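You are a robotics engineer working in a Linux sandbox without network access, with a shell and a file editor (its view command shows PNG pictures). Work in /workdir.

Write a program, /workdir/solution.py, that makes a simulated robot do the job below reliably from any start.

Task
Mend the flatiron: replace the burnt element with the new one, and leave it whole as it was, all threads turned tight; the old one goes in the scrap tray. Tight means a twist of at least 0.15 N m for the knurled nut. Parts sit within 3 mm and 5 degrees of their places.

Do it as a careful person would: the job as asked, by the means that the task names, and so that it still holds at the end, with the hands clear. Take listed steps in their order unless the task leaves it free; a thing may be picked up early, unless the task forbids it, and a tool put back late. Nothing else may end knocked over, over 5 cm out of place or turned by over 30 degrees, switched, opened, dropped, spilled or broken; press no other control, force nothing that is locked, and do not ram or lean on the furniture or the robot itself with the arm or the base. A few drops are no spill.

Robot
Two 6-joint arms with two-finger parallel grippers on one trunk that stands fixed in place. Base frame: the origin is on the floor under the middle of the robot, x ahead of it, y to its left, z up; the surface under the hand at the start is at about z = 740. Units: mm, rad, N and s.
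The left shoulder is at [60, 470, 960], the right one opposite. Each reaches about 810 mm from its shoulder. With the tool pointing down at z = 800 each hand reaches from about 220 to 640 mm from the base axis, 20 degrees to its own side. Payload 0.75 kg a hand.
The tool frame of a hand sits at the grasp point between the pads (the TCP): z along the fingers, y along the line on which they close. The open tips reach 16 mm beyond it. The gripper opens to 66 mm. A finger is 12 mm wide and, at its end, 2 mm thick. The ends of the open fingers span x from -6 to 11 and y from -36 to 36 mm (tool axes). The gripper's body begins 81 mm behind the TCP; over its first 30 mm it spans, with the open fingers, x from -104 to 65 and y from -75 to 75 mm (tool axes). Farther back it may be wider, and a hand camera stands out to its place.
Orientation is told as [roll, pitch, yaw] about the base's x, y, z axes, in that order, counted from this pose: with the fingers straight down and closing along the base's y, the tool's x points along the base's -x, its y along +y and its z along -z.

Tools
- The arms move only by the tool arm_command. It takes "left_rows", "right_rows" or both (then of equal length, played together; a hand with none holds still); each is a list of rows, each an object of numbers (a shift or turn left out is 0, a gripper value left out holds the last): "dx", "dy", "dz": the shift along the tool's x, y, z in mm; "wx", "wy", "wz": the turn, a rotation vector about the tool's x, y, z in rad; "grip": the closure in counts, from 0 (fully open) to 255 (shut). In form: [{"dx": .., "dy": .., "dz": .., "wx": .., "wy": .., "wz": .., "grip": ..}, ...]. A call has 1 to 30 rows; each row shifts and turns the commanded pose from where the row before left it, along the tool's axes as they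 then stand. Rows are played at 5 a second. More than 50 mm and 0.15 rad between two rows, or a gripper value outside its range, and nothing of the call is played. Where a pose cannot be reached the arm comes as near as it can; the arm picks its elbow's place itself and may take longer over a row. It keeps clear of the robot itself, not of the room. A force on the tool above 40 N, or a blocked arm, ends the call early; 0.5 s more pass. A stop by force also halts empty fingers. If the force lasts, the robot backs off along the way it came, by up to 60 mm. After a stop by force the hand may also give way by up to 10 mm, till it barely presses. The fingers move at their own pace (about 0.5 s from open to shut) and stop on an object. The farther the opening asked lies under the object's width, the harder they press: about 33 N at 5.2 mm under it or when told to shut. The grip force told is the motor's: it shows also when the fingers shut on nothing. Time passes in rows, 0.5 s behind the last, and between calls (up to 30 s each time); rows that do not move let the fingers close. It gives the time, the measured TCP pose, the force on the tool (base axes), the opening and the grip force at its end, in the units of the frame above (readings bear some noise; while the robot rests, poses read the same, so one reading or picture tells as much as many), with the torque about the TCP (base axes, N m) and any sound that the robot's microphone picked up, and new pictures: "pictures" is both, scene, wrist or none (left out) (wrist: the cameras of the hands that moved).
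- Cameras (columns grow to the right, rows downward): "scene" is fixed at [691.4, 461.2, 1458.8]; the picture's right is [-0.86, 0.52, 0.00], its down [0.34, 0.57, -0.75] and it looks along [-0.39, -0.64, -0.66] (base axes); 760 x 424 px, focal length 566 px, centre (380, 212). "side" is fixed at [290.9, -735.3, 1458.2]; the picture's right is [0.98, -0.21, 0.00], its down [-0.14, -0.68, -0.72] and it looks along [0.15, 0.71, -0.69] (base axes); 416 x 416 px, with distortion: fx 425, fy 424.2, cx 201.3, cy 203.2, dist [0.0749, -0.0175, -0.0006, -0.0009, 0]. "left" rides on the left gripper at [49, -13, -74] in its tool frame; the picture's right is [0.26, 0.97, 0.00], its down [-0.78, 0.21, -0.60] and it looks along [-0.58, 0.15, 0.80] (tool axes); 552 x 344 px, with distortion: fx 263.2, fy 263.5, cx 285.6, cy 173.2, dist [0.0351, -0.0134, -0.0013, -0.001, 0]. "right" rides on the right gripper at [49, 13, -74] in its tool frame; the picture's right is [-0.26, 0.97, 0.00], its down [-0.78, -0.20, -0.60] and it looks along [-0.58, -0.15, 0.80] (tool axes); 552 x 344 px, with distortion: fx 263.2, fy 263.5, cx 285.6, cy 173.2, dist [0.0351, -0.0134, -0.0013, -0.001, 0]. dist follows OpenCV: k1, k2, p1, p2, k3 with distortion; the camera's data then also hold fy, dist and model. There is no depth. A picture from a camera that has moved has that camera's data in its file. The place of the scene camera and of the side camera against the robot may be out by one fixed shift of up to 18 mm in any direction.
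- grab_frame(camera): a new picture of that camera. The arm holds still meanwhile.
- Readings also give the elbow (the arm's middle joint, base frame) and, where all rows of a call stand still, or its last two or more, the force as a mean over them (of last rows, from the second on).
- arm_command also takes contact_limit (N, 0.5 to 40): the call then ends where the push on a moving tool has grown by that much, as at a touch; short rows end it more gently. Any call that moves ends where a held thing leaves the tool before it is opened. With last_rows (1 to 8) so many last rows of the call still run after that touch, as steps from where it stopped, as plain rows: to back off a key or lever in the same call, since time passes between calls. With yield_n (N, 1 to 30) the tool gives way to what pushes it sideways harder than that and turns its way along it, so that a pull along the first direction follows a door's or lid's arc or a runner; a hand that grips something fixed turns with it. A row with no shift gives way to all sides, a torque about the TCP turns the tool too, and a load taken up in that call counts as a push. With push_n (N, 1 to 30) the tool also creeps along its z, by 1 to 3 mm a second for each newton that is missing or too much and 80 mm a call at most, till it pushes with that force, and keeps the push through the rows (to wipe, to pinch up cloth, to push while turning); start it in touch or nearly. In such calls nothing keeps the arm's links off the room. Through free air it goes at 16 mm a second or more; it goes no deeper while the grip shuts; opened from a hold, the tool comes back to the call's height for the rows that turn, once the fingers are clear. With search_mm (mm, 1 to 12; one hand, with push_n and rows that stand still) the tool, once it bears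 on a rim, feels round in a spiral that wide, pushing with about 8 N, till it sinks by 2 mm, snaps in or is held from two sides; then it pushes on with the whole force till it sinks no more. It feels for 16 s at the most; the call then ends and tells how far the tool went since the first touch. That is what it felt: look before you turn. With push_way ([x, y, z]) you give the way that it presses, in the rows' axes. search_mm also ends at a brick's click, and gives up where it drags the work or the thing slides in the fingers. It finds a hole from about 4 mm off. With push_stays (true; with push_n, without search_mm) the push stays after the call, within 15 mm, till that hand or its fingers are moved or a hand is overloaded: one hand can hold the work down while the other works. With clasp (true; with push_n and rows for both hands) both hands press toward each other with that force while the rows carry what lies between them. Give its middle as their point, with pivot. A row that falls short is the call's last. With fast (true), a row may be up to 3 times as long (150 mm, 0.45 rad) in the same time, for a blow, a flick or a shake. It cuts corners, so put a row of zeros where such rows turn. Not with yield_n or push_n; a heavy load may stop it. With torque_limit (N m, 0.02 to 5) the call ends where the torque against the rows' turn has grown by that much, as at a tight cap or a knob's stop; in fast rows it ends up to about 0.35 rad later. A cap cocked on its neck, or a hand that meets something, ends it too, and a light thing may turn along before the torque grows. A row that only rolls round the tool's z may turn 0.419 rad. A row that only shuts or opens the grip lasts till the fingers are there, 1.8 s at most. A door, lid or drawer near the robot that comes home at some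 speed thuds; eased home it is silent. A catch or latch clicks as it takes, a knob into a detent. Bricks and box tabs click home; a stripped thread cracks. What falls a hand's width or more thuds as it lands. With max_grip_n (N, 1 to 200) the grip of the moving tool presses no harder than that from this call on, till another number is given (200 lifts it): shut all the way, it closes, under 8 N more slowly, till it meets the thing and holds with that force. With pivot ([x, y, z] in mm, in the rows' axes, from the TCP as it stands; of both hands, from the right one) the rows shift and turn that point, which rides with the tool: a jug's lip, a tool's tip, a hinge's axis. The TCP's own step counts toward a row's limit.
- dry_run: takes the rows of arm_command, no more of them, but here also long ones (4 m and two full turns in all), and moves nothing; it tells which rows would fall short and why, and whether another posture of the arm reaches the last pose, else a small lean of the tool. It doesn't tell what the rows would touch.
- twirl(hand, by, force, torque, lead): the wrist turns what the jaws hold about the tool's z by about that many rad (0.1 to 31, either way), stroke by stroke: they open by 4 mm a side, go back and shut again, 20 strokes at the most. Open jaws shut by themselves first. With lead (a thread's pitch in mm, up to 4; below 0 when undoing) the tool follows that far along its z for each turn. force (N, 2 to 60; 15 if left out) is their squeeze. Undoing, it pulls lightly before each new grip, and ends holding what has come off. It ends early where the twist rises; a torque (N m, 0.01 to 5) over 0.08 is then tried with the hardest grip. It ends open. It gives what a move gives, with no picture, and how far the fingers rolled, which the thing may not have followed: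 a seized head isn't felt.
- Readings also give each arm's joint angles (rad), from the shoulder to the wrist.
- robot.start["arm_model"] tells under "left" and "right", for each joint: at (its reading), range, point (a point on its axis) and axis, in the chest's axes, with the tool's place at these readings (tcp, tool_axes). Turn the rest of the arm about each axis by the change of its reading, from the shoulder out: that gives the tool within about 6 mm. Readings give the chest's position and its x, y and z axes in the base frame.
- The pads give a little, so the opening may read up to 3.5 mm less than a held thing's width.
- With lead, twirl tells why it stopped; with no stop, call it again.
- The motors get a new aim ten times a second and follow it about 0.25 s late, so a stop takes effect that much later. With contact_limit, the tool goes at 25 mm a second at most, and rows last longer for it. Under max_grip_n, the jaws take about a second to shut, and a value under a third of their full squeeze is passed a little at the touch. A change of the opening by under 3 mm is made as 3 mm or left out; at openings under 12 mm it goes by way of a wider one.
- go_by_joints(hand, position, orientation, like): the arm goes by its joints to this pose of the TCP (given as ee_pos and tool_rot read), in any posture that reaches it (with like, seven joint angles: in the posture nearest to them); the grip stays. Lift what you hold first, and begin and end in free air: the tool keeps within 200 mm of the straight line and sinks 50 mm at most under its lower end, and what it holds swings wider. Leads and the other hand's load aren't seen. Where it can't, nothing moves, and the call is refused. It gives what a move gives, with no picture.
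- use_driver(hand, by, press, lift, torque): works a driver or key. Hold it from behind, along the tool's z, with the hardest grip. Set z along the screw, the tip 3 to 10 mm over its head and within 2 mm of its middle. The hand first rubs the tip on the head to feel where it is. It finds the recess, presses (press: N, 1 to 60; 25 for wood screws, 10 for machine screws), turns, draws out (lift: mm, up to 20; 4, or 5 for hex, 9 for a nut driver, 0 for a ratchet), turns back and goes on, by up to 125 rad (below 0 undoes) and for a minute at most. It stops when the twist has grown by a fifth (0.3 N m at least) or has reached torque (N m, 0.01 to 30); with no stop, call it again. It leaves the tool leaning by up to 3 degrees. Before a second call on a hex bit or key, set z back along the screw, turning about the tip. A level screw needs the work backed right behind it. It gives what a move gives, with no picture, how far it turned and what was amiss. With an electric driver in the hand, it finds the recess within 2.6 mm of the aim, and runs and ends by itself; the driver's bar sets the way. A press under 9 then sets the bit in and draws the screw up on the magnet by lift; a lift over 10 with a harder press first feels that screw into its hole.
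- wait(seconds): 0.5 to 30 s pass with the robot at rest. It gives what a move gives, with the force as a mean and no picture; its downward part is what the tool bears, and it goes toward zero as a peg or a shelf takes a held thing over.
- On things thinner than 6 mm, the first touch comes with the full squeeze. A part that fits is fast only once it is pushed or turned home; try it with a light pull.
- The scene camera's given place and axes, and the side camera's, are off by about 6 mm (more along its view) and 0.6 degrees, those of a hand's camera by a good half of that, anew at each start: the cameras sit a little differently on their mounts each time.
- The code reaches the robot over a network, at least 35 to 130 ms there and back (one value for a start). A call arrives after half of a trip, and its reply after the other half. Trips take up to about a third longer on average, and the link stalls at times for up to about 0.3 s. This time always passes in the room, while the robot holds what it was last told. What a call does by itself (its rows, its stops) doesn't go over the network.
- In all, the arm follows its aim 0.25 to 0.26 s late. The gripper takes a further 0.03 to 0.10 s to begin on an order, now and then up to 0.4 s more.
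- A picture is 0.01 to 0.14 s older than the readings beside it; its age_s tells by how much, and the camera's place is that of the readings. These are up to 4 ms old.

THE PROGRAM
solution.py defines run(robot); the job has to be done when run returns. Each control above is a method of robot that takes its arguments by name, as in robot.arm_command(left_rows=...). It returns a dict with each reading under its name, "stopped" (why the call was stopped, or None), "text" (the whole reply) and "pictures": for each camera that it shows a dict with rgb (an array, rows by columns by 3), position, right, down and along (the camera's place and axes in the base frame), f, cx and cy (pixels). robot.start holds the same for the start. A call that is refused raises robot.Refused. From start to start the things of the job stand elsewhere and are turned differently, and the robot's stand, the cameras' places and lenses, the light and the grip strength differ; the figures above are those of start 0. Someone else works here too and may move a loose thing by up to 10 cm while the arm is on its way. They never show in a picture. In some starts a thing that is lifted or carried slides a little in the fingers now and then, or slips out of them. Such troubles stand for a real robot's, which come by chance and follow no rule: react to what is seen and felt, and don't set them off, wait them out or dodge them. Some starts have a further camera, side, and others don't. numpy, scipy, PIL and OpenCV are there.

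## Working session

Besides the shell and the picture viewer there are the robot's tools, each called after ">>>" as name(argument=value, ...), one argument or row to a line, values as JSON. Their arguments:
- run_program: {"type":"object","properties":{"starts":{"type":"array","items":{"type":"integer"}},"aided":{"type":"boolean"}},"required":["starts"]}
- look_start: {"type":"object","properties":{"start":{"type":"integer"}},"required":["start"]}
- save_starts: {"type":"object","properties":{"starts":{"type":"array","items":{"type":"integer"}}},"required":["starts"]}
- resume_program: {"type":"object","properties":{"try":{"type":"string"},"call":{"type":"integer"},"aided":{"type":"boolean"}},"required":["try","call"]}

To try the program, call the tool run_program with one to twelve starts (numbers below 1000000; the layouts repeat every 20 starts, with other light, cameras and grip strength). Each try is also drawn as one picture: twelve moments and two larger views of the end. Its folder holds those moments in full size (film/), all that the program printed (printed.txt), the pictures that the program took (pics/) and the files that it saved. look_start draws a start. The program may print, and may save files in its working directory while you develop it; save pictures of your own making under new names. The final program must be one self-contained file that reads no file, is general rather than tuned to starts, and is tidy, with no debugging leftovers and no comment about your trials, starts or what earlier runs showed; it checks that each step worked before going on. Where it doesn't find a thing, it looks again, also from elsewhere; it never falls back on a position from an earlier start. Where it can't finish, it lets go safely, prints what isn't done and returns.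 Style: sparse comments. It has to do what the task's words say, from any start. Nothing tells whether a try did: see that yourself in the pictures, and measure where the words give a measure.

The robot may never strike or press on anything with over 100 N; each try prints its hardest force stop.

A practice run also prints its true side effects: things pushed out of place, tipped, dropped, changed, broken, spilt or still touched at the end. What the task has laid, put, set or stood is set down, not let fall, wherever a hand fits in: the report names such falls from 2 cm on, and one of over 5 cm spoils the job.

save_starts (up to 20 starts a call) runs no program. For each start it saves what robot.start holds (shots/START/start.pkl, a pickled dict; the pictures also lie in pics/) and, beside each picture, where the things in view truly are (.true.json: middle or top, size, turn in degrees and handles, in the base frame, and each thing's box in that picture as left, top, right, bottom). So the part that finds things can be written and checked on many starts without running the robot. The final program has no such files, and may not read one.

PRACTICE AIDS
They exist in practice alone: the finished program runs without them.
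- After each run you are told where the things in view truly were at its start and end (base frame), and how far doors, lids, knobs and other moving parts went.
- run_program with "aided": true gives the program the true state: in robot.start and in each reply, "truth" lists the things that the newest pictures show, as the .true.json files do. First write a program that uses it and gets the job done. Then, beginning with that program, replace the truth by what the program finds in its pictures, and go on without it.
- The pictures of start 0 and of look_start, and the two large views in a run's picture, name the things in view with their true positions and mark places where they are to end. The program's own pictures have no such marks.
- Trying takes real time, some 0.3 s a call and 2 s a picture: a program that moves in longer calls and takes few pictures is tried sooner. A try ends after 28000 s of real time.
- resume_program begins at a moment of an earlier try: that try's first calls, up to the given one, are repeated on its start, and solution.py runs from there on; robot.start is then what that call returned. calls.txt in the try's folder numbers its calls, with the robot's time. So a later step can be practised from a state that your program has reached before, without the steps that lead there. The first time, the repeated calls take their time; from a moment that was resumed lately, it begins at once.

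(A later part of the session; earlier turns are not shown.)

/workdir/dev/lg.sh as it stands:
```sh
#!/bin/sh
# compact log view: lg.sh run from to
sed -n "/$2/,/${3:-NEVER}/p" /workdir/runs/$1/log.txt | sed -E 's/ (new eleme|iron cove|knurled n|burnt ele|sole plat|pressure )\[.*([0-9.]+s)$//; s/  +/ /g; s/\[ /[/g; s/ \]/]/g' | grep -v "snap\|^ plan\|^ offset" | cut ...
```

View /workdir/runs/025_start205/film.png

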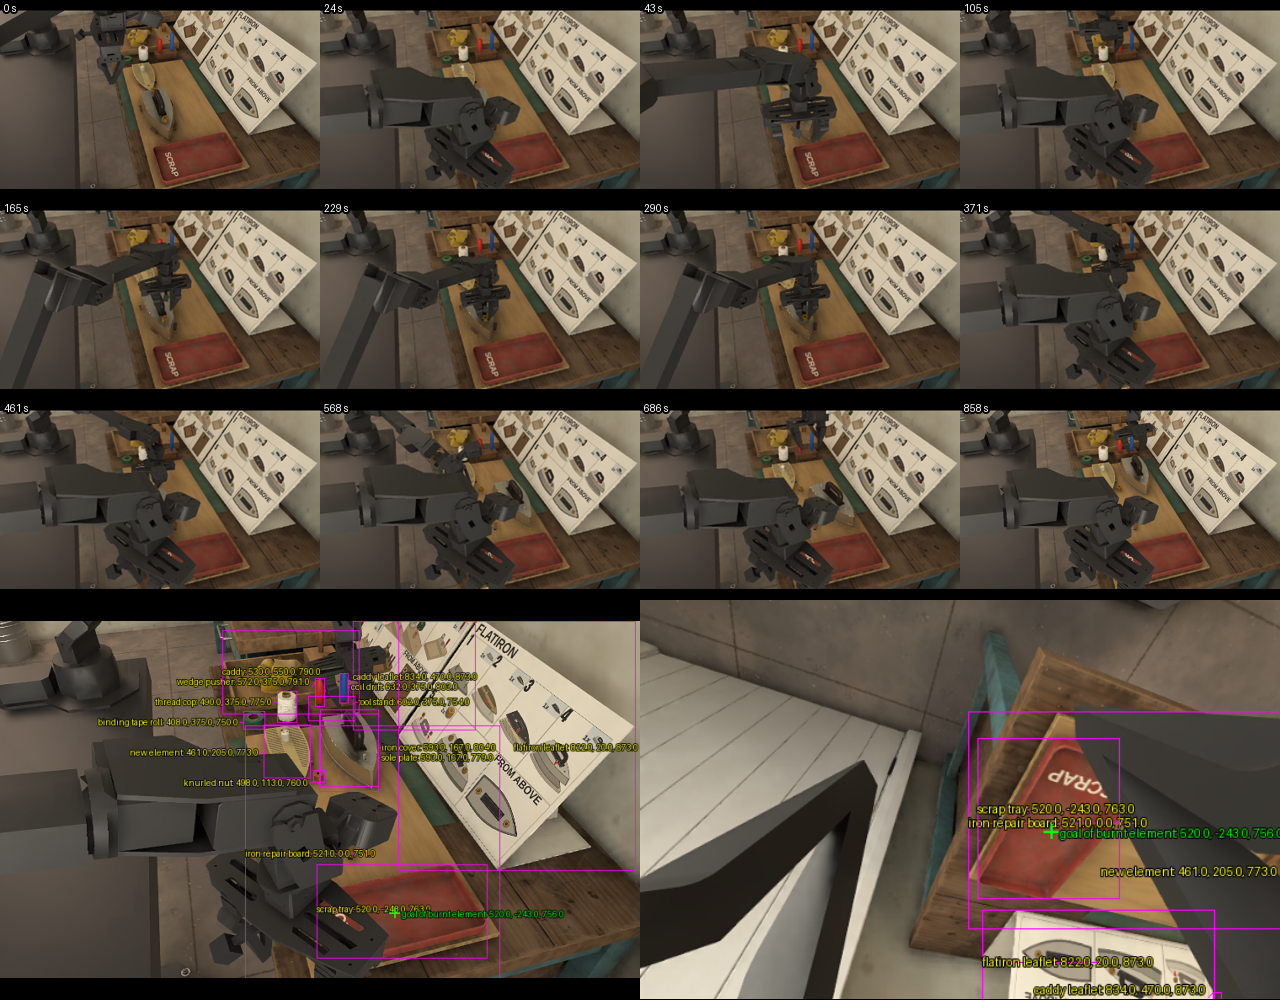

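```bash
cd /workdir && grep " plan " runs/025_start205/log.txt | head -12 | cut -c1-120; echo; W=190 dev/lg.sh 025_start200 "step 3" | grep -v "^#.* [0-9]r . p.*w 65\|^ *File\|^ *\^" | head -70
```

```text
  plan cover 0.53 left [163.  20. 180.] [586. 190. 749. -90.] 1.1s
  plan pressure plate 3.54 right [180.  36.  -0.] [ 559.  -92.  749. -139.] 0.7s
  plan pressure plate 2.99 right [180.  36.  -0.] [ 526. -242.  753. -179.] 0.5s
  plan pressure plate 2.99 right [180.  36.  -0.] [ 526. -242.  753. -179.] 0.6s
  plan cover 2.0 right [-151.   28.   -0.] [586. -38. 749. -90.] 4.5s
  plan pressure plate 5.46 left [180.  36. 180.] [580. 200. 749. -90.] 0.4s
  plan pressure plate 2.99 right [180.  36.  -0.] [ 526. -242.  753. -179.] 0.5s
  plan pressure plate 2.99 right [180.  36.  -0.] [ 526. -242.  753. -179.] 0.6s
  plan cover 0.53 left [163.  20. 180.] [586. 190. 749. -90.] 0.6s
  plan cover 0.53 left [163.  20. 180.] [586. 190. 749. -90.] 0.6s
  plan cover 3.22 left [163.  44. 180.] [586. 190. 749. -90.] 2.1s
  plan cover 3.68 left [ 157.   44. -180.] [586. 190. 749. -90.] 0.6s

==== step 3 take off the cover
#152 1777s t=459.1 4r r p [297.3 -233.2 880.5] e [-1.4 1.9 -2.6] [0.1 -0. -0.1] F [0.1 -0.1 -2.9] T [0.07 -0.08 -0.01] w 31.7 0.1 
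#153 1782s t=462.7 15r r p [303.7 -120.4 899.8] e [-2. -0.4 0.2] [-0.3 0. 0.8] F [-2.3 -4.6 -0.4] T [0.06 -0.09 0.03] w 31.7 0.1 
#156 1788s t=467.1 13r r p [342.2 -172. 896.9] e [-0.6 0.4 -2.6] [-0.2 0.1 0.2] F [4.1 3.1 -0.1] T [-0.03 0.01 0.] w 65.8 0.1 
 search cover [155, 157] True [361.93 -120.7 761.77 -0.14 0.32 -89.19] 0.89 moved [-0.6 -1.7 0.3] 1.4s
#159 1795s t=470.9 1r r p [362.8 -121.1 884.4] e [0.5 -0.9 -0.4] [-0.4 0.4 -0.2] F [-3.8 -3.4 1.] T [0.05 -0.07 0.02] w 41.8 0.1 
 refit [160] True cover 1.00/127 [-0.41 0.02 10.24 -0.16 0.33 0.08]
#161 1798s t=472.0 2r r p [360.4 -120.9 866.6] e [-1.8 -1.3 0.6] [-0.1 0.1 0.1] F [1.7 1. 2.4] T [-0.12 0.09 -0.04] w 41.8 0.1 
#162 1800s t=473.0 2r r p [360.1 -121.1 864.1] e [-2.1 -1.5 -1.9] [-0.3 0.3 0.1] F [-2.7 -3.5 1.2] T [-0.05 0.03 0.03] w 41.8 0.0 
#163 1802s t=474.1 2r r p [361.6 -119.2 865.] e [-0.6 0.4 -1.] [-0. 0.1 0.1] F [-3. -3.5 0.5] T [-0.03 0. 0.01] w 41.8 0.1 
#164 1804s t=475.5 4r r p [362.5 -118.5 845.2] e [0.4 1. -0.8] [-0.1 0. 0.] F [0.6 0.4 2.] T [-0.12 0.05 -0.01] w 41.8 0.0 
#165 1805s t=476.5 2r r p [362. -120.2 839.5] e [-0.1 -0.7 -0.5] [-0.1 0. 0.] F [1.5 1.1 1.] T [-0.11 0.11 0.01] w 41.8 0.1 
 approach 15.1s
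#166 1812s t=477.5 1r r p [362. -120.8 839.2] e [-0.1 -1.3 -0.9] [-0.2 -0.1 0.] F [1.2 2.3 2.8] T [-0.19 0. 0.02] w 18.6 33.0 
 clasp 6.4s
#167 1824s t=479.9 9r r p [363.4 -119.2 895.5] e [1.4 1.6 -0.7] [0.3 -0.4 -0.2] F [0.8 0.6 -6.1] T [0.04 -0.14 0.02] w 18.6 33.1 
 refit [168] True cover 0.92/57 [-1.77 1.93 65.58 0.53 1.1 -0.31]
 lift 13.9s
#169 1829s t=481.5 2r r p [363.1 -119. 909.1] e [-0. -0.3 0.7] [0. -0.1 0.2] F [-0.2 0.4 -5.4] T [0.04 -0.09 -0.01] w 18.6 32.9 
#170 1834s t=483.7 8r r p [495.4 -122.9 909.1] e [0.4 -1. 0.7] [-0.2 -0.1 -0.2] F [-7.5 -6.5 -4.2] T [0.13 -0.07 -0.03] w 18.6 33.3 
#171 1837s t=485.1 4r r p [496.3 -119.6 866.5] e [1.3 2.3 0.1] [0.2 -0.1 0.1] F [-1.7 -2.5 -1.3] T [-0.06 -0.02 -0.01] w 18.6 33.3 
 refit [172] True cover 0.67/57 [2.21 134.23 36.62 0.08 0.12 -0.19]
#173 1841s t=486.5 2r r p [493.4 -121.4 840.6] e [-1.6 0.6 0.5] [0.1 0. -0.1] F [1.5 0.6 -0.8] T [-0.13 0.07 0.03] w 18.6 32.9 
#174 1843s t=487.5 2r r p [495.2 -120.1 842.] e [0.2 1.9 1.9] [0.1 0. -0.1] F [-7.7 -5.1 -2.] T [0.1 -0.08 -0.02] w 18.6 32.8 
#175 1845s t=488.5 2r r p [494.9 -123. 839.1] e [-0.2 -1. -1.1] [-0.2 0.3 0.3] F [6.1 4.8 -2.3] T [-0.07 0.12 0.01] w 18.6 33.4 
#176 1851s t=489.9 4r r p [496.2 -122. 829.2] e [1.2 0. 2.1] [0.2 -0.3 -0.2] F [2.7 0.5 0.4] T [0.07 0.16 -0.01] w 18.6 32.9 
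#177 1856s t=490.9 1r r p [496.6 -122.3 828.6] e [1.6 -0.3 1.5] [0.1 -0.3 -0.2] F [2.9 2.5 1.1] T [-0.06 0.12 0.02] w 41.6 0.1 
#178 1858s t=492.5 5r r p [496. -121.2 869.3] e [-0.5 0.7 -4.3] [-0.4 0.5 -0.1] F [0.5 0. -3.4] T [0.04 -0.13 0.] w 41.6 0.0 
 release 7.1s
 set_down 32.6s
==== checkpoint 3 at call 178, 1858s
==== step 4 take off the pressure plate
#179 1861s t=493.9 2r r p [498.2 -118.9 886.] e [2.2 2.3 2.9] [0.3 -0. -0.] F [0.1 -0.5 -2.3] T [0.01 -0.07 0.03] w 41.6 0.0 
#180 1867s t=497.5 15r r p [306.2 -121.5 906.4] e [1.2 -0.4 6.8] [0.9 -0.4 0.] F [2.9 4.7 0.2] T [-0.08 0.07 -0.02] w 41.6 0.1 
#183 1875s t=502.1 14r r p [343. -174.2 900.3] e [0.8 -0.7 0.7] [0.1 -0.3 0.] F [2.8 3.1 -0.7] T [0.01 -0.04 0.01] w 65.6 0.0 
 search pressure plate [182, 184] True [362.22 -120.58 762.27 -0.11 0.06 -89.39] 0.96 moved [0.3 -0.4 -1.7] 1.2s
#187 1884s t=507.1 1r r p [360. -120.2 834.6] e [-2.3 1.3 1.8] [0.3 -0.1 0.4] F [-0.4 -0.1 0.3] T [-0.01 0. -0.03] w 31.6 0.0 
 refit [188] True pressure plate 0.85/114 [-0.36 0.12 12.06 -0.11 0.06 0.1]
#189 1887s t=508.4 2r r p [361.1 -121.7 813.4] e [-1.4 -0.7 -0.5] [-0.5 0.5 0.2] F [-1. -1.9 1.7] T [-0.03 0.11 -0.06] w 31.6 0.0 
#190 1889s t=509.4 2r r p [363.1 -121. 812.] e [0.7 0. -1.8] [-0. -0.1 -0.3] F [3. 3.8 -0.9] T [-0.03 0.05 -0.01] w 31.6 0.0 
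#191 1891s t=510.9 4r r p [363.7 -122.1 794.2] e [1.3 -1.1 0.3] [-0.1 -0.2 -0.] F [1. 1.5 1.3] T [-0.16 0.08 -0.02] w 31.6 0.1 
#192 1892s t=511.9 2r r p [361.5 -122.4 786.5] e [-0.8 -1.4 -1.3] [-0.2 0.5 0.] F [-2.7 -2.5 1.6] T [-0.12 0.02 0.01] w 31.6 0.1 
#193 1894s t=512.9 2r r p [363.5 -121.5 787.2] e [1.2 -0.5 -0.7] [0.2 -0.1 0.2] F [2.7 3.3 -2.3] T [-0.08 0.08 0.] w 31.6 0.0 
#194 1895s t=513.9 2r r p [362.8 -120.9 787.3] e [0.5 0.1 -0.6] [0.2 -0.2 0.] F [2. 1.9 -1.8] T [-0.07 0.05 -0.02] w 31.6 0.0 
 approach 17.8s
#195 1900s t=514.9 1r r p [362.9 -120.2 787.6] e [0.6 0.8 -0.2] [0.3 -0.3 -0.] F [4. 4.3 -0.6] T [-0.22 0.17 0.02] w 11.8 33.3 
 clasp 4.9s
#196 1909s t=517.1 8r r p [363.4 -119.4 838.9] e [0.5 0.8 -3.7] [-0. -0.2 -0.1] F [0.3 0.6 -8.9] T [0. -0.09 0.01] w 11.8 33.9 
 refit [197] True pressure plate 0.83/59 [-0.69 1.13 62.83 0.54 -0.18 -0.05]
 lift 10.1s
#198 1914s t=519.0 4r r p [363.1 -119.7 883.9] e [-0.1 0.1 0.3] [0.1 0. 0.3] F [-0.5 0.8 -8.3] T [0.04 -0.09 0.02] w 11.8 33.1 
#199 1922s t=523.1 17r r p [438.2 -334.3 888.3] e [3.5 1.8 4.8] [0.5 -1. -0.5] F [6.1 2.8 -6.1] T [-0.01 0.16 0.] w 11.8 33.1 
#200 1926s t=524.7 5r r p [436.7 -336.5 822.3] e [2. -0.4 4.1] [0.3 -0.4 -0.1] F [0.5 0.9 -2.6] T [0. 0.08 -0.04] w 11.8 33.0 
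 refit [201] False pressure plate 0.38/59 [216.87 72.29 46.16 -0.17 0.38 -90.29]
#202 1930s t=526.4 2r r p [435.5 -336.2 820.5] e [-1.4 -0. -1.5] [-0. 0.2 0.1] F [-4.1 -1.7 -3.9] T [0.07 -0.06 0.03] w 11.8 32.2 
#203 1933s t=527.6 3r r p [437.4 -336. 799.3] e [0.5 0.2 0.2] [-0. 0.1 0.2] F [0.3 0.6 -3.4] T [-0.02 0.16 -0.03] w 11.8 32.9 
#204 1942s t=529.9 8r r p [438. -335.8 779.7] e [1.2 0.4 4.5] [-0.1 -0.3 -0.1] F [-2.2 -0.5 11.6] T [-0.07 0.4 -0.01] w 11.8 32.8 
#205 1946s t=530.9 1r r p [438.8 -335.1 777.6] e [2. 1.1 2.5] [0.1 -0.5 0.] F [1.4 0.8 1.2] T [-0.09 0.08 0.] w 31.7 0.0 
#206 1948s t=532.5 5r r p [437.2 -337.9 821.5] e [-0.8 -2.3 -1.1] [-0.1 0.4 0.1] F [0.4 0.3 -2.7] T [0.05 -0.11 0.05] w 31.7 0.2 
 release 6.0s
 recover 20.7s
#207 1950s t=533.9 3r r p [437.6 -337.7 884.5] e [0.4 0.1 1.4] [0. -0.2 -0.3] F [0. -1.5 -2.8] T [0.01 -0.09 -0.02] w 31.7 0.0 
#208 1952s t=535.3 4r r p [387.9 -308.9 898.7] e [-0.8 -0.5 -0.9] [0.1 -0.1 0.4] F [4.8 1.6 -1.8] T [0. -0.1 0.02] w 31.7 0.1 
#211 1960s t=539.7 13r r p [395. -373.3 898.7] e [-0. -1. -0.9] [-0.2 -0. -0.3] F [4.2 1. -0.4] T [-0.05 0.1 0.] w 65.8 0.0 
 search pressure plate [210, 212] False [438.55 -335.78 753.65 0.05 0.34 -179.65] 0.38 moved [0. 0. 0.] 1.4s
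#213 1969s t=544.7 14r r p [357.6 -282.3 969.7] e [-3.7 -0.5 -0.5] [0.1 0.1 0.1] F [0.3 0.9 -2.8] T [0.07 -0.06 0.01] w 65.8 0.1 
#219 1986s t=554.2 19r l p [336.9 -169.7 881.2] e [0.6 1.1 -2.] [1.4 0.1 -0.3] F [-1.6 5.5 1.5] T [-0.05 0.01 -0.01] w 66.0 0.0 
 search pressure plate [214, 216, 218, 220] False [438.55 -335.78 753.65 0.05 0.34 -179.65] 0.38 moved [0. 0. 0.] 19.7s
Traceback (most recent call last):
```

```bash
cd /workdir && cat dev/h.py; ls runs/025_start200/v | tr '\n' ' '; W=190 dev/lg.sh 025_start207 "step 9" | grep -v "^#.* [0-9]r . p.*w 65\|^ *File\|^ *\^" | head -75
```

```text
# offline harness: load logs into Views
import sys,pickle,copy,time
for f in ('a_geom','b_arm','c_shapes','c_vision','d_bench','f_job'): exec(open(f'/workdir/dev/{f}.py').read())
np.set_printoptions(precision=2,suppress=True,linewidth=170)
class FakeRobot:
    def __init__(s,st): s.start=pickle.load(open(f'/workdir/shots/{st%20}/start.pkl','rb'))
def cam_of(c): return frame(c['position'],Rotation.from_matrix(np.array([c['right'],c['down'],c['along']]).T).as_matrix())
def make_arms(st):
    r=FakeRobot(st); return {s:Arm(r,s) for s in('left','right')}
def load(run,arms,setmount=False):
    V=[];ms={'left':[],'right':[]}
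    for l in pickle.load(open(f'/workdir/runs/{run}/log.pkl','rb')):
        d=l['d']; s=l['side']
        if s not in d.get('pictures',{}): continue
        for a in arms.values(): a.read(d)
        v=View(arms[s],d['pictures'][s],arms.values()); v.tag=l.get('tag',''); v.truth=d.get('truth'); V.append(v)
        ms[s].append(inv(arms[s].told)@cam_of(d['pictures'][s]))
    if setmount:
      for s,m in ms.items():
        if m: arms[s].told_mount=frame(np.mean([x[:3,3] for x in m],0),Rotation.from_matrix([x[:3,:3] for x in m]).mean().as_matrix()); arms[s].calibrate(arms[s].errors)
    return V
def draw(v,things,s=2,reach=1.5,gam=.8):
    im=cv2.resize((255*(v.rgb[...,::-1]/255)**gam).astype(np.uint8),None,fx=s,fy=s,interpolation=cv2.INTER_CUBIC)
    for t in things:
        i,p,g,m,w=v.match(t,things,reach)
        if len(p)==0: continue
        for u,mm,ww in zip(v.project(p)[0],m,w):
            cv2.circle(im,tuple(((u+.5)*s*16-8).astype(int)),18,(0,255,0) if ww>.15 and abs(mm)<.9 else (0,0,255),-1,cv2.LINE_AA,4)
    return im
def sheet(ims,cols,f='/workdir/tmp/a.png'):
    ims=list(ims)
    while len(ims)%cols: ims.append(ims[0]*0)
    cv2.imwrite(f,np.vstack([np.hstack(ims[i:i+cols]) for i in range(0,len(ims),cols)]))
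def ortho(v,T,x0,x1,y0,y1,s=4,gam=.8):
    ys,xs=np.meshgrid(np.arange(y1,y0,-1/s),np.arange(x0,x1,1/s),indexing='ij'); P=apply(T,np.stack([xs,ys,xs*0],-1).reshape(-1,3))
    u,_,ok=v.project(P); u=u.reshape(*xs.shape,2).astype(np.float32)
    o=cv2.remap(v.rgb,u[...,0],u[...,1],cv2.INTER_CUBIC)[...,::-1].copy(); o[~ok.reshape(xs.shape)]=0
    return (255*(o/255)**gam).astype(np.uint8)
def ticks(o,x0,y1,s=4):
    for x in range(-400,800,10): cv2.line(o,(int((x-x0)*s),0),(int((x-x0)*s),14 if x%50==0 else 6),(0,255,0) if x else (0,0,255))
    for y in range(-400,800,10): cv2.line(o,(0,int((y1-y)*s)),(14 if y%50==0 else 6,int((y1-y)*s)),(0,255,0) if y else (0,0,255))
    return o
def calib(A,st,name='cal'):
    for s,(e,x,m) in pickle.load(open(f'/workdir/tmp/{name}{st}.pkl','rb')).items(): A[s].told_mount,A[s].expected=m,x; A[s].calibrate(e)
def savecal(A,st,name='cal'): pickle.dump({s:(a.errors,a.expected,a.told_mount) for s,a in A.items()},open(f'/workdir/tmp/{name}{st}.pkl','wb'))
def showcal(A):
    for a in A.values(): print('  ',a.errors*([57.3]*6+([1]*3+[57.3]*3)*2))
def fitshape(fn,p,sig,groups,reaches=(5,4,3,3,2,2,2,1.5,1.5,1.5),sp=None):
    # groups: (views, thing, scene); fn(p) must keep its number of points
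    p=np.array(p,float); p0=p.copy(); sig=np.broadcast_to(sig,p.shape); n=len(p); pri=[g[1].pose for g in groups]
    sps=[g[3] if len(g)>3 else sp if sp is not None else spread(3,.02,.01,1) for g in groups]
    for reach in reaches:
        S=fn(p); SS=[fn(p+.01*e) for e in np.eye(n)]; D=np.stack([(x.points-S.points)/.01 for x in SS],2); DR=np.stack([(abs(x.radius)-abs(S.radius))/.01 for x in SS],1)
        VV=list(dict.fromkeys(v for g in groups for v in g[0])); N=n+6*len(groups)+6*len(VV); H=np.zeros((N,N)); G=np.zeros(N); ms=[]
        for k,(vs,t,sc,*_) in enumerate(groups):
            t.shape=S
            for v in vs:
                i,pts,g,m,w=v.match(t,[t,*sc],reach)
                if not len(i): continue
                ms.append(m[w>.15]); w=w/(1+(m/(.4*reach))**2)**2/.36; J=np.zeros((len(i),N))
                J[:,:n]=np.einsum('ni,nip->np',g@t.pose[:3,:3],D[i])+DR[i]*np.linalg.norm(g,axis=1)[:,None]; J[:,n+6*k:n+6*k+6]=lever(g,pts,t.pose); a=n+6*len(groups)+6*VV.index(v); J[:,a:a+6]=-lever(g,pts,v.pose)
                H+=J.T*w@J; G+=J.T@(w*m)
        s=np.r_[sig,np.concatenate(sps),np.tile(VIEW_SPREAD*.6,len(VV))]; now=np.r_[p-p0,np.concatenate([twist(g[1].pose,q) for g,q in zip(groups,pri)]),np.concatenate([v.nudge for v in VV])]
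        C=np.linalg.inv(H+np.diag(s**-2.)); d=C@(G-now/s**2); p+=d[:n]
        for k,g in enumerate(groups): g[1].pose=twisted(g[1].pose,d[n+6*k:n+6*k+6])
        for k,v in enumerate(VV): a=n+6*len(groups)+6*k; v.nudge=v.nudge+d[a:a+6]
    print('p',p,'\n sd',np.sqrt(np.diag(C))[:n],'med',np.median(abs(np.concatenate(ms))))
    for g in groups: g[1].shape=fn(p); print('  pose',pose6(g[1].pose))
    return p
def pose6(T): return np.r_[T[:3,3],Rotation.from_matrix(T[:3,:3]).as_euler('xyz',degrees=True)]
def nline(S,a,b,tone,n,**k): S.line(a,b,tone,np.linalg.norm(np.subtract(a,b))/n,**k)
def nrod(S,a,b,r,tone,n,**k): S.rod(a,b,r,tone,np.linalg.norm(np.subtract(a,b))/n,**k)
XS=[-62,-22,2,28,54,80,105]; Y=-math.pi/2
def nboat(S,xs,ws,z,tone,n=4,nose=1,**k):
    for sg in(1,-1):
        for i in range(len(xs)-1):
            a,b=(xs[i],-sg*ws[i],z),(xs[i+1],-sg*ws[i+1],z); nline(S,*((a,b) if sg>0 else (b,a)),tone,n,**k)
    nline(S,(xs[0],ws[0],z),(xs[0],-ws[0],z),tone,16,**k)
    if nose: nline(S,(xs[-1],-ws[-1],z),(xs[-1],ws[-1],z),tone,nose,**k)

def loadv(run,A,ns=None,cal=True):
    import glob
    V=[]
    for f in sorted(glob.glob(f'/workdir/runs/{run}/v/*.pkl')):
        n=int(f[-8:-4])
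        if ns is not None and n not in ns: continue
        d=pickle.load(open(f,'rb'))
        for s,a in A.items():
            a.q,a.width=d['hands'][s][:2]
            if cal: e,x,m=d['cal'][s]; a.told_mount,a.expected=m,x; a.calibrate(e)
        v=View(A[d['side']],d['pic'],A.values()); v.n=n; v.poses=d['poses']; v.truth=d['truth']; v.hs=d['hands']; V.append(v)
    return V
SH={'board':board_shape(),'scrap tray':tray_shape(),'sole':sole_shape(),'pressure plate':plate_shape(),'burnt element':element_shape(False),'new element':element_shape(True),'cover':cover_shape(),'front nut':nut_shape(),'rear nut':nut_shape()}
def things_of(v): return {n:Thing(n,SH[n],T) for n,T in v.poses.items() if T is not None}
def label(im,t): cv2.putText(im,str(t),(4,16),0,.55,(0,255,255),2); return im
0004.pkl 0006.pkl 0008.pkl 0010.pkl 0012.pkl 0014.pkl 0016.pkl 0020.pkl 0022.pkl 0024.pkl 0026.pkl 0028.pkl 0030.pkl 0032.pkl 0034.pkl 0036.pkl 0039.pkl 0042.pkl 0045.pkl 0047.pkl 0051.pkl 0082.pkl 0086.pkl 0096.pkl 0098.pkl 0102.pkl 0143.pkl 0147.pkl 0155.pkl 0157.pkl 0160.pkl 0168.pkl 0172.pkl 0182.pkl 0184.pkl 0188.pkl 0197.pkl 0201.pkl 0210.pkl 0212.pkl 0214.pkl 0216.pkl 0218.pkl 0220.pkl ==== step 9 put back the cover
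#357 2646s t=779.6 12r r p [326.6 -420.2 989.4] e [-3.4 -0.2 -0.6] [0.1 0.1 -0.3] F [0.6 -0.5 -2.4] T [0.05 -0.15 0.01] w 65.5 0.1 
#358 2648s t=780.9 3r l p [352.8 38.2 882.3] e [-0.2 1.8 -0.7] [0.1 -0.1 0.4] F [-0.2 -1.5 -2.5] T [-0.08 -0.02 0.04] w 31.7 0.0 
#359 2654s t=784.5 15r l p [420.3 15.2 896.] e [1.3 -0.7 0.6] [-0. 0.3 0.] F [-5.9 7. -0.4] T [-0.05 -0.07 0.01] w 31.7 0.0 
#362 2660s t=789.2 14r l p [464. 67.1 897.] e [0.6 -1.2 -4.5] [-0. 0.2 -0.1] F [-6.2 4.4 0.2] T [-0.03 -0.09 0.04] w 65.7 0.0 
 search cover [361, 363] True [489.56 15.2 752.1 -0.18 -0.1 -89.18] 0.96 moved [2.3 -1.8 -0.9] 1.2s
#366 2670s t=795.1 1r l p [476.7 25. 871.6] e [1.1 1.2 -0.3] [0.4 -0.1 -0.] F [-5.2 5.2 -0.3] T [-0.07 -0.03 -0.01] w 41.8 0.0 
 refit [367] True cover 0.79/81 [9.98 134.92 -0.32 -0.19 -0.23 0.94]
#368 2672s t=796.4 2r l p [478.5 21.4 849.] e [-2.6 2.5 -5.4] [0.6 0.6 0.] F [-4.5 4.3 1.1] T [0.11 0.02 -0.03] w 41.8 0.0 
#369 2674s t=797.4 2r l p [481.7 18.4 852.9] e [0.6 -0.5 -1.5] [-0.1 -0.2 -0.] F [4.9 -5.1 -2.6] T [0.1 0.05 0.03] w 41.8 0.0 
#370 2676s t=798.8 4r l p [486.3 13.7 835.9] e [-0.7 0.1 -0.1] [0.3 0. -0.2] F [-4.5 6.2 -0.1] T [-0.08 -0.08 0.01] w 41.8 0.0 
#371 2678s t=799.9 2r l p [488. 12.6 829.7] e [-0.8 0.6 -0.8] [0.5 0.1 -0.2] F [-5. 4.3 1.2] T [0.05 0.02 0.] w 41.8 0.0 
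 approach 15.5s
#372 2681s t=800.9 1r l p [488.5 12.3 829.9] e [-0.3 0.2 -0.6] [0.3 0.1 0.2] F [-4.2 3.7 1.9] T [0.11 0.23 0.] w 20.9 32.7 
 clasp 3.7s
#373 2688s t=802.5 5r l p [490.8 11.6 851.3] e [2.2 -0.7 -3.6] [-0.2 0.2 0.3] F [3.1 -2.9 -5.9] T [-0.05 -0.04 -0.06] w 19.3 32.9 
 refit [374] False cover 0.06/25 [10.92 136.36 21.4 -0.4 -0.27 1.29]
#375 2692s t=803.9 2r l p [491.3 9.2 854.1] e [1.2 -2. 3.1] [-0.6 -0.2 -0.1] F [0. -0.2 -6.] T [-0.05 0.02 -0.02] w 19.3 32.7 
#376 2700s t=806.2 8r l p [491.5 7. 834.5] e [1.4 -4.2 7.5] [-0.7 -0.6 -0.] F [0.4 0.8 2.4] T [0.16 0.37 -0.03] w 19.3 32.8 
#377 2703s t=807.2 1r l p [492.8 7.1 834.3] e [2.7 -4.1 7.3] [-1. -0.9 -0.1] F [0.7 -0.5 1.7] T [0.09 0.04 0.02] w 42.1 0.1 
#378 2706s t=808.8 5r l p [481.2 16.5 879.1] e [2.6 -2.7 3.8] [-0.6 -0.5 0.2] F [5.9 -5.5 -1.7] T [-0.07 -0.03 -0.03] w 42.1 0.0 
 release 5.7s
 recover 16.9s
#379 2713s t=813.0 15r l p [425. 7.1 891.9] e [0.2 -1. -3.5] [0.3 0.4 -0.1] F [-5.3 7.2 -0.7] T [-0.06 -0.07 0.01] w 42.1 0.1 
#380 2714s t=814.0 1r l p [424.8 7.2 885.9] e [0. -0.9 -9.5] [0.3 0.5 0.] F [3.4 -5.2 1.1] T [0.08 0.08 0.03] w 66.1 0.0 
#382 2721s t=817.6 14r l p [469.5 72.9 893.8] e [2.1 0.6 -1.6] [-0.3 -0.5 0.4] F [7.3 -6. -0.6] T [0.11 0.04 -0.01] w 66.1 0.0 
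 search cover [381, 383] True [500.11 10.8 752.5 -0.11 -0.09 -84.76] 0.93 moved [7.1 1.7 -4.] 1.6s
#384 2729s t=821.9 6r l p [484.4 22.7 884.6] e [-0.4 -1.7 1.6] [-0.1 0. 0.1] F [5.2 -4. -1.9] T [0.02 0.11 0.01] w 66.1 0.0 
#385 2731s t=822.9 2r l p [483.1 24.8 868.4] e [-1.7 0.4 -2.] [0. -0.1 0.1] F [-0.5 -0.3 1.5] T [0.03 0.09 0.01] w 66.1 0.2 
#386 2732s t=823.9 1r l p [482.4 23.8 868.2] e [-2.5 -0.6 -2.3] [-0.1 0.1 -0.1] F [-0.1 -0.5 2.1] T [0.11 0.03 0.] w 41.9 0.1 
 refit [387] True cover 0.81/72 [14.44 144.9 0.09 -0.1 -0.23 5.55]
#388 2735s t=825.1 2r l p [487.5 20.2 848.4] e [-2.8 2.8 -5.4] [0.5 0.5 0.] F [-4. 4.1 0.6] T [0. 0.05 0.] w 41.9 0.1 
#389 2736s t=826.1 2r l p [490.7 18.6 852.] e [0.5 1.1 -1.8] [0.3 0.1 0.3] F [-4.1 4. 0.1] T [0.07 0.03 0.01] w 41.9 0.1 
#390 2738s t=827.1 2r l p [489.9 16.9 855.1] e [-0.3 -0.6 1.3] [-0. 0. -0.3] F [5. -5.1 -2.7] T [-0.02 -0.11 0.] w 41.9 0.3 
#391 2740s t=828.6 4r l p [497.7 9.5 834.9] e [0.8 -0.7 -1.4] [-0.1 0.3 -0.1] F [-4.9 4.3 1.4] T [0. -0.04 -0.02] w 41.9 0.0 
#392 2742s t=829.6 2r l p [499. 9. 828.7] e [0.1 1. -2.4] [0.4 0.1 0.] F [-3.4 3.4 1.7] T [0.07 0.07 0.02] w 41.9 0.1 
#393 2743s t=830.6 2r l p [498.7 8.4 829.1] e [-0.1 0.4 -2.] [0.1 0.1 0.1] F [2.7 -1.6 -1.4] T [0. -0.07 0.01] w 41.9 0.0 
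#394 2745s t=831.7 2r l p [499.1 7.2 830.5] e [0.3 -0.9 -0.7] [-0. -0.2 0.1] F [3.2 -3. -2.6] T [0.01 0.03 0.02] w 41.9 0.0 
 approach 21.3s
#395 2749s t=832.7 1r l p [497.9 5.7 832.1] e [-0.9 -2.4 1.] [-0.4 0. 0.4] F [2. -1.6 0.3] T [-0.11 0.17 -0.05] w 20.2 32.8 
 clasp 4.3s
#396 2755s t=834.3 5r l p [498.4 6.1 854.6] e [0.5 0.5 -2.6] [-0.1 -0.1 0.2] F [0.5 -2.3 -5.5] T [-0.14 -0.06 0.] w 18.9 32.6 
 refit [397] False cover 0.01/30 [14.29 144.42 22.26 -0.1 -0.17 5.8]
#398 2758s t=835.7 2r l p [500.8 5. 854.7] e [2.4 -0.8 1.7] [-0.5 -0.3 -0.1] F [-2.5 1. -1.] T [0.08 0.08 0.01] w 18.9 32.4 
#399 2765s t=837.9 8r l p [501.2 3.2 836.5] e [2.8 -2.7 7.5] [-1. -0.4 0.3] F [0.2 -0.5 3.2] T [0.23 0.36 -0.05] w 18.7 33.0 
#400 2768s t=839.0 1r l p [500.5 3.3 833.5] e [2. -2.5 4.5] [-0.6 -0.3 0.2] F [-2.1 2.1 1.3] T [-0.04 -0.02 0.03] w 41.8 0.0 
#401 2772s t=840.6 5r l p [485.2 20.1 873.4] e [0.1 0.1 1.] [0.1 -0.1 0.1] F [4.7 -5.1 -1.5] T [-0.08 -0.06 -0.01] w 41.8 0.0 
 release 6.7s
 recover 15.7s
#402 2774s t=842.1 2r l p [485.6 21.3 883.2] e [0.3 1.1 0.2] [0.3 -0.1 -0.4] F [1.1 -0.9 -2.4] T [-0.04 -0.09 -0.01] w 41.8 0.2 
#403 2780s t=845.5 14r l p [422.4 5.7 885.8] e [-0.4 -1.9 -2.4] [-0.1 0.5 -0.3] F [-1.1 2.2 -0.3] T [0.07 -0.02 0.] w 41.8 0.1 
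#406 2786s t=850.2 14r l p [477.9 71.8 891.5] e [1.8 2. -4.] [0.1 -0.1 -0.1] F [-7.1 6.4 0.3] T [-0.04 -0.08 0.04] w 65.9 0.1 
 search cover [405, 407] True [508.87 10.11 752.17 0.01 -0.02 -76.89] 0.93 moved [6.7 3.4 -4.3] 1.3s
#410 2798s t=856.3 1r l p [489.2 25.1 866.] e [-1.8 0.9 -2.9] [0.1 0.1 0.1] F [-1.5 1.5 2.] T [-0.1 -0.05 0.03] w 41.8 0.1 
 refit [411] True cover 0.90/52 [14.46 153.71 -0.17 -0.02 -0.15 13.43]
#412 2801s t=857.5 2r l p [496. 17.4 849.6] e [-1.7 -0.3 -3.3] [0.5 0.4 -0.4] F [-1.8 1.5 1.4] T [0.09 0.05 0.01] w 41.8 0.0 
#413 2802s t=858.5 2r l p [497.5 16. 853.5] e [-0.1 -1.7 0.6] [-0.4 0.2 -0.] F [2.9 -2.9 -2.6] T [0.11 0.04 0.] w 41.8 0.1 
#414 2804s t=859.5 2r l p [498.7 17.1 854.5] e [1. -0.6 1.6] [-0.3 -0.1 0.3] F [4.8 -4.1 -1.7] T [0.07 0.1 0.02] w 41.8 0.0 
#415 2806s t=861.0 4r l p [505.1 10.1 834.1] e [-0.4 -0.2 -1.9] [0.3 0.2 0.2] F [-4. 4.6 0.4] T [-0.1 -0.09 0.02] w 41.8 0.1 
#416 2808s t=862.0 2r l p [506.6 10.2 827.5] e [-1.2 2.1 -3.5] [0.7 0.1 -0.1] F [-4.3 4.8 1.4] T [0.05 0.04 -0.01] w 41.8 0.0 
#417 2810s t=863.0 2r l p [508.2 7.8 830.1] e [0.3 -0.3 -0.9] [0.3 0.1 -0.3] F [-2.9 3. 0.4] T [0.08 0.06 -0.04] w 41.8 0.1 
 approach 20.4s
#418 2814s t=864.0 1r l p [508.7 7.2 830.6] e [0.8 -0.9 -0.4] [-0.2 0.2 0.3] F [-1.9 0.9 1.1] T [0.04 0.21 -0.03] w 20.3 32.5 
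 clasp 4.6s
#419 2821s t=865.7 5r l p [507.5 8. 851.3] e [-1.2 0.8 -4.3] [0.7 0.2 -0.4] F [0.4 -1.9 -7.] T [-0.12 -0.03 0.02] w 18.7 33.0 
 refit [420] False cover 0.00/31 [12.52 152.69 20.97 -0.1 0.71 13.07]
#421 2825s t=867.1 2r l p [507.2 8.2 868.6] e [-0.6 0.3 -2.5] [0.1 0.2 0.1] F [1.8 -1.3 -7.1] T [-0.11 -0.05 0.01] w 18.7 33.0 
#422 2828s t=868.6 4r l p [486.2 41.5 874.] e [5.6 -1.8 2.9] [-0.4 -1.2 0.1] F [6.1 -6.7 -4.7] T [0.07 0.09 -0.05] w 18.7 33.5 
#423 2831s t=869.8 3r l p [481.3 42.8 850.2] e [0.6 -0.6 -1.2] [-0.1 0.1 -0.3] F [-0.2 -0.4 -2.1] T [0.03 0.08 0.] w 18.7 32.7 
#424 2838s t=871.8 7r l p [482.3 41.4 835.7] e [1.6 -2. 8.3] [-0.9 -0.2 0.6] F [-0.9 1. 6.7] T [0.17 0.49 -0.11] w 18.7 32.9 
#425 2842s t=872.8 1r l p [481.3 42.5 830.5] e [0.6 -0.9 3.2] [-0.4 -0.1 0.3] F [0.4 -0.5 1.4] T [0.02 0.04 -0.03] w 41.8 0.0 
#426 2845s t=874.5 5r l p [465. 64.6 867.9] e [-2.8 1.7 -0.4] [0.1 0.1 0.3] F [3.8 -4.1 -2.3] T [-0.03 -0.1 0.03] w 41.8 0.1 
 release 7.3s
 recover 23.6s
#427 2847s t=875.6 2r l p [461.9 67.9 879.9] e [-3.1 3.4 -3.1] [0.5 0.5 0.1] F [0.4 -0.9 -2.7] T [-0.07 -0.09 0.04] w 41.8 0.0 
```

```bash
cd /workdir && W=190 dev/lg.sh 025_start207 "step 9" | grep -v "^#.* [0-9]*r . p.*w \(65\|41\|66\|42\)\|^ *File\|^ *\^" | tail -75; grep "  offset" runs/025_start207/log.txt | tail -12
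```

```text
#502 3118s t=978.1 2r l p [354.2 19.8 879.] e [0. -0.3 -2.2] [-0. -0. 0.] F [3.2 -5.2 -3.6] T [-0.02 0.1 0.] w 18.5 33.0 
 trim [[0.08, -0.37, -2.15], [-0.04, -0.37, -2.19]]
#503 3123s t=980.0 6r l p [354. 20.6 868.] e [-0.2 0.8 -1.7] [0.4 0.2 -0.5] F [0.2 -1.6 -1.1] T [0.07 0.02 -0.03] w 18.5 33.0 
 thread True 19.1s
#504 3133s t=981.4 4r l p [354. 21.8 858.2] e [0. 1.2 -2.8] [0.2 0. 0.1] F [-1.2 2.8 -1.3] T [-0.19 -0.14 -0.02] w 18.5 33.1 
 refit [506, 505] True cover 0.91/259 [-1.53 0.06 29.05 0.07 -0.01 -0.35] sole 0.90/70 [353.9 24.76 752.19 0.01 -0.01 -89.63]
#507 3153s t=984.3 6r l p [354.3 21.6 838.4] e [0. 1.3 3.3] [-0.1 -0.1 -0.3] F [-4.4 7.4 6.3] T [-0.07 -0.03 -0.1] w 18.5 32.7 
 release 6.4s
 refit [510, 511] True cover 0.95/353 [-4.57 0.25 10.24 -0.05 0.01 0.27] sole 0.76/93 [353.8 21.49 752.12 0.01 -0.01 -90.14]
 recover 0.0s
 search cover [516, 518] True [353.79 26.05 762.49 -0.13 0.03 -90.] 0.95 moved [-0.3 -0. 0.1] 1.3s
 refit [521] True cover 0.99/134 [-0.4 -0.33 9.98 -0.13 0.01 0.1]
 approach 13.4s
#527 3197s t=1009.8 1r l p [353. 23.2 839.5] e [-0.7 1. -0.9] [0.2 0.3 -0.] F [2.3 -3.5 0.6] T [-0.22 -0.1 -0.02] w 18.5 32.7 
 clasp 4.7s
#528 3207s t=1012.4 9r l p [352.2 22.1 897.1] e [-0.8 -1.1 0.6] [-0.2 0. 0.1] F [1.1 -1.1 -5.9] T [-0.12 -0.04 -0.02] w 18.5 32.9 
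 refit [529] True cover 0.96/68 [0.39 0.34 67.61 1.22 -0.56 -0.04]
 lift 11.5s
#530 3211s t=1013.8 2r l p [352.2 22.4 905.4] e [-0.5 0.2 -1.9] [0.1 0.1 0.1] F [1.7 -2. -6.] T [-0.16 -0.05 -0.01] w 18.5 33.1 
#531 3213s t=1014.9 2r l p [355.3 21.8 907.6] e [1.3 -0.1 0.4] [0.3 -0.1 0.3] F [-4.3 6.4 -3.9] T [-0.08 -0.08 0.01] w 18.5 32.8 
#532 3215s t=1015.9 2r l p [355.2 20. 900.1] e [1.3 -1.9 3.] [-0.3 -0.1 0.2] F [0.2 -0.3 -0.6] T [0.09 0.04 0.01] w 18.5 32.5 
 watch 16.7s
 refit [538, 534, 537] True cover 0.71/472 [0.83 1.3 70.34 -0.07 0.2 0.13] sole 0.90/172 [353.52 24.33 752.1 0. 0.01 -89.74]
#539 3240s t=1026.7 2r l p [354.2 20.6 878.3] e [0.3 -0.4 -3.6] [0. 0.2 -0.1] F [1.3 -0.3 -0.9] T [0.1 -0.01 -0.01] w 18.5 32.8 
#540 3242s t=1027.8 2r l p [353.2 22.3 877.8] e [-0.8 1.3 -4.1] [0.4 0.5 0.] F [3. -5.1 -4.6] T [-0.08 -0.07 -0.01] w 18.5 33.0 
#541 3244s t=1028.8 2r l p [353.7 21.2 879.4] e [-0.3 0.2 -2.5] [-0.1 0.2 0.2] F [4.7 -5.9 -3.4] T [0.02 0.07 -0.02] w 18.5 33.4 
#542 3247s t=1029.8 2r l p [354. 21.4 879.4] e [0.1 0.4 -2.4] [0. 0.1 0.] F [3.8 -5.3 -4.4] T [-0.04 0.03 0.05] w 18.5 32.7 
#543 3249s t=1030.8 2r l p [354. 21.4 879.4] e [0.1 0.4 -2.4] [0. 0.1 0.] F [3.3 -5.1 -4.] T [0.01 0.09 0.03] w 18.5 33.3 
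#544 3250s t=1031.9 2r l p [354. 21.4 879.4] e [0.1 0.4 -2.4] [0. 0.1 0.] F [0.8 0. -5.2] T [-0.13 0. -0.02] w 18.5 33.5 
#545 3252s t=1032.9 2r l p [354. 21.4 879.4] e [0.1 0.4 -2.4] [0. 0.1 0.] F [0.4 -0.5 -5.1] T [-0.14 -0.01 0.02] w 18.5 32.9 
#546 3254s t=1033.9 2r l p [355. 20.2 878.2] e [1. -0.8 -3.7] [-0.5 -0.1 -0.3] F [3.4 -5.7 -4.1] T [0.01 0.05 0.02] w 18.5 32.7 
 trim [[0.68, -1.35, -3.1], [1.52, -1.36, -4.36]]
#547 3257s t=1035.6 5r l p [354.6 21.5 867.4] e [-0.4 1.3 -3.] [0.5 -0.1 -0.1] F [0.7 0.5 -1.3] T [0.06 0.09 -0.03] w 18.5 33.1 
 thread True 22.9s
#548 3264s t=1037.0 4r l p [354.3 22.6 857.9] e [-0.3 1. -2.5] [0.3 0.1 -0.] F [2.2 -2. -1.5] T [0. 0. -0.01] w 18.5 32.4 
 refit [550, 549] True cover 0.92/261 [-1.85 0.17 27.87 -0.21 0.14 -0.4] sole 0.91/70 [353.42 23.94 752.12 0.01 -0. -89.61]
#551 3287s t=1040.6 6r l p [354.6 21.5 839.1] e [0.7 0.6 3.2] [0.1 0.1 -0.2] F [0.2 0.3 12.2] T [0.34 0.01 -0.07] w 18.5 33.0 
 release 6.9s
 refit [554, 555] True cover 0.98/358 [-3.69 0.64 10.8 -0.26 0.09 0.1] sole 0.87/63 [353.23 21.8 751.93 0.01 -0. -89.87]
 recover 0.0s
 search cover [559, 561] True [353.76 25.35 762.31 -0.09 -0.03 -89.9] 0.99 moved [-0.1 -0.1 -0.4] 1.7s
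 refit [564] True cover 1.00/125 [-0.02 -0.08 10. -0.06 -0.05 0.11]
 approach 16.5s
#571 3338s t=1067.7 1r l p [354.6 20.1 841.1] e [0.8 -1.1 0.8] [-0.4 -0.4 -0.] F [3. -3.7 -0.1] T [-0.12 -0.05 0.03] w 18.5 32.9 
 clasp 4.8s
#572 3344s t=1070.2 9r l p [354.2 21.3 895.6] e [-0.4 1.1 -2.5] [0.2 0.1 -0.] F [1.7 -1.5 -5.7] T [-0.15 -0.02 -0.01] w 18.5 33.1 
 refit [573] True cover 0.96/68 [-0.12 0.37 63.95 -0.18 0.17 -0.12]
 lift 8.0s
#574 3348s t=1071.7 2r l p [355. 21.5 908.3] e [0.4 0.5 -0.1] [0.2 0. 0.1] F [0.5 -1. -5.6] T [-0.11 -0.02 0.03] w 18.5 33.1 
#575 3351s t=1072.7 2r l p [355.3 20.6 909.2] e [1.4 -0.5 0.7] [-0.1 -0.2 0.4] F [5.4 -7.7 -3.7] T [0. 0.13 -0.05] w 18.5 32.6 
#576 3353s t=1073.7 2r l p [354. 21.3 897.6] e [0.1 0.2 -1.3] [-0.1 -0.1 0.1] F [0.5 -0.7 -1.2] T [0.07 0.1 -0.01] w 18.5 32.3 
 watch 16.1s
 refit [582, 578, 581] True cover 0.70/475 [-1.96 0.25 66.54 -0.08 -0.25 0.05] sole 0.93/158 [353.51 24.33 752. 0.01 0. -89.67]
#583 3378s t=1084.6 2r l p [354.4 20.5 881.8] e [0.6 1.5 -1.5] [0.3 0.3 -0.1] F [-1.2 2.5 -1.5] T [0.02 0.13 -0.01] w 18.5 32.6 
#584 3381s t=1085.6 2r l p [354.6 18.9 884.1] e [0.8 -0.2 0.9] [-0.1 -0.2 -0.1] F [5.4 -7.7 -3.6] T [0.08 0.12 0.] w 18.5 32.6 
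#585 3382s t=1086.7 2r l p [353. 19.3 883.7] e [-0.8 0.2 0.5] [0.1 0. -0.1] F [4.5 -6.9 -4.4] T [-0.06 -0.09 -0.01] w 18.5 32.9 
#586 3385s t=1087.7 2r l p [354.1 18.2 884.1] e [0.3 -0.9 0.9] [-0.2 -0.3 -0.1] F [4.8 -7.9 -3.8] T [0.07 0.09 -0.02] w 18.5 33.2 
#587 3387s t=1088.7 2r l p [354.2 19.4 883.9] e [0.4 0.3 0.6] [0.1 -0.3 -0.1] F [3.9 -6.1 -4.] T [-0.09 0.01 -0.01] w 18.5 33.2 
#588 3389s t=1089.8 2r l p [353.2 19.3 883.8] e [-0.6 0.2 0.6] [0.1 -0. -0.1] F [3.2 -5.1 -5.5] T [-0.01 -0.02 -0.03] w 18.5 32.7 
#589 3391s t=1090.8 2r l p [353. 19.5 883.9] e [-0.8 0.4 0.7] [0.1 0. -0.1] F [-0.5 0.1 -5.7] T [-0.08 -0.06 0.03] w 18.5 33.0 
 trim [[-0.9, 0.59, 0.53], [-0.71, 0.59, 0.87]]
#590 3400s t=1093.0 8r l p [354.3 19.3 870.5] e [1.3 -0.2 -1.3] [0. 0.1 -0.1] F [1.1 0.7 -0.5] T [0.09 0.07 -0.01] w 18.5 33.2 
 thread True 27.2s
#591 3407s t=1094.5 4r l p [354.5 19. 863.] e [0.2 -0.3 -0.5] [0.2 0.1 -0.] F [-1.5 1.4 -1.7] T [0.11 0.09 -0.05] w 18.5 32.6 
 refit [593, 592] True cover 0.92/262 [-0.27 0.37 31.71 -0.23 0.16 -0.32] sole 0.87/70 [353.96 24.09 751.98 0.01 0. -89.6]
#594 3431s t=1098.4 7r l p [355.5 18.2 840.7] e [1.3 -0.6 3.4] [0. 0.1 -0.2] F [-1.4 2.9 8.7] T [0.33 0.2 -0.03] w 18.5 33.1 
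 release 7.2s
 refit [597, 598] True cover 0.96/345 [-0.69 1.78 10.3 0.07 -0.02 0.51] sole 0.92/79 [353.44 22.86 752.07 0.01 0.01 -90.25]
 recover 0.0s
Traceback (most recent call last):
<run_path>.Trouble: a step went wrong again and again

  offset cover [147.81 -10.24] 0.0s
  offset cover [ 1.28 20.88] 0.0s
  offset cover [2.7  0.46] 0.0s
  offset cover [2.79 0.63] 0.0s
  offset cover [ 1.62 19.07] 0.0s
  offset cover [4.61 0.25] 0.0s
  offset cover [4.57 0.41] 0.0s
  offset cover [ 1.98 18.07] 0.0s
  offset cover [3.77 0.92] 0.0s
  offset cover [3.6  0.42] 0.0s
  offset cover [ 0.85 21.92] 0.0s
  offset cover [2.57 0.32] 0.0s
```

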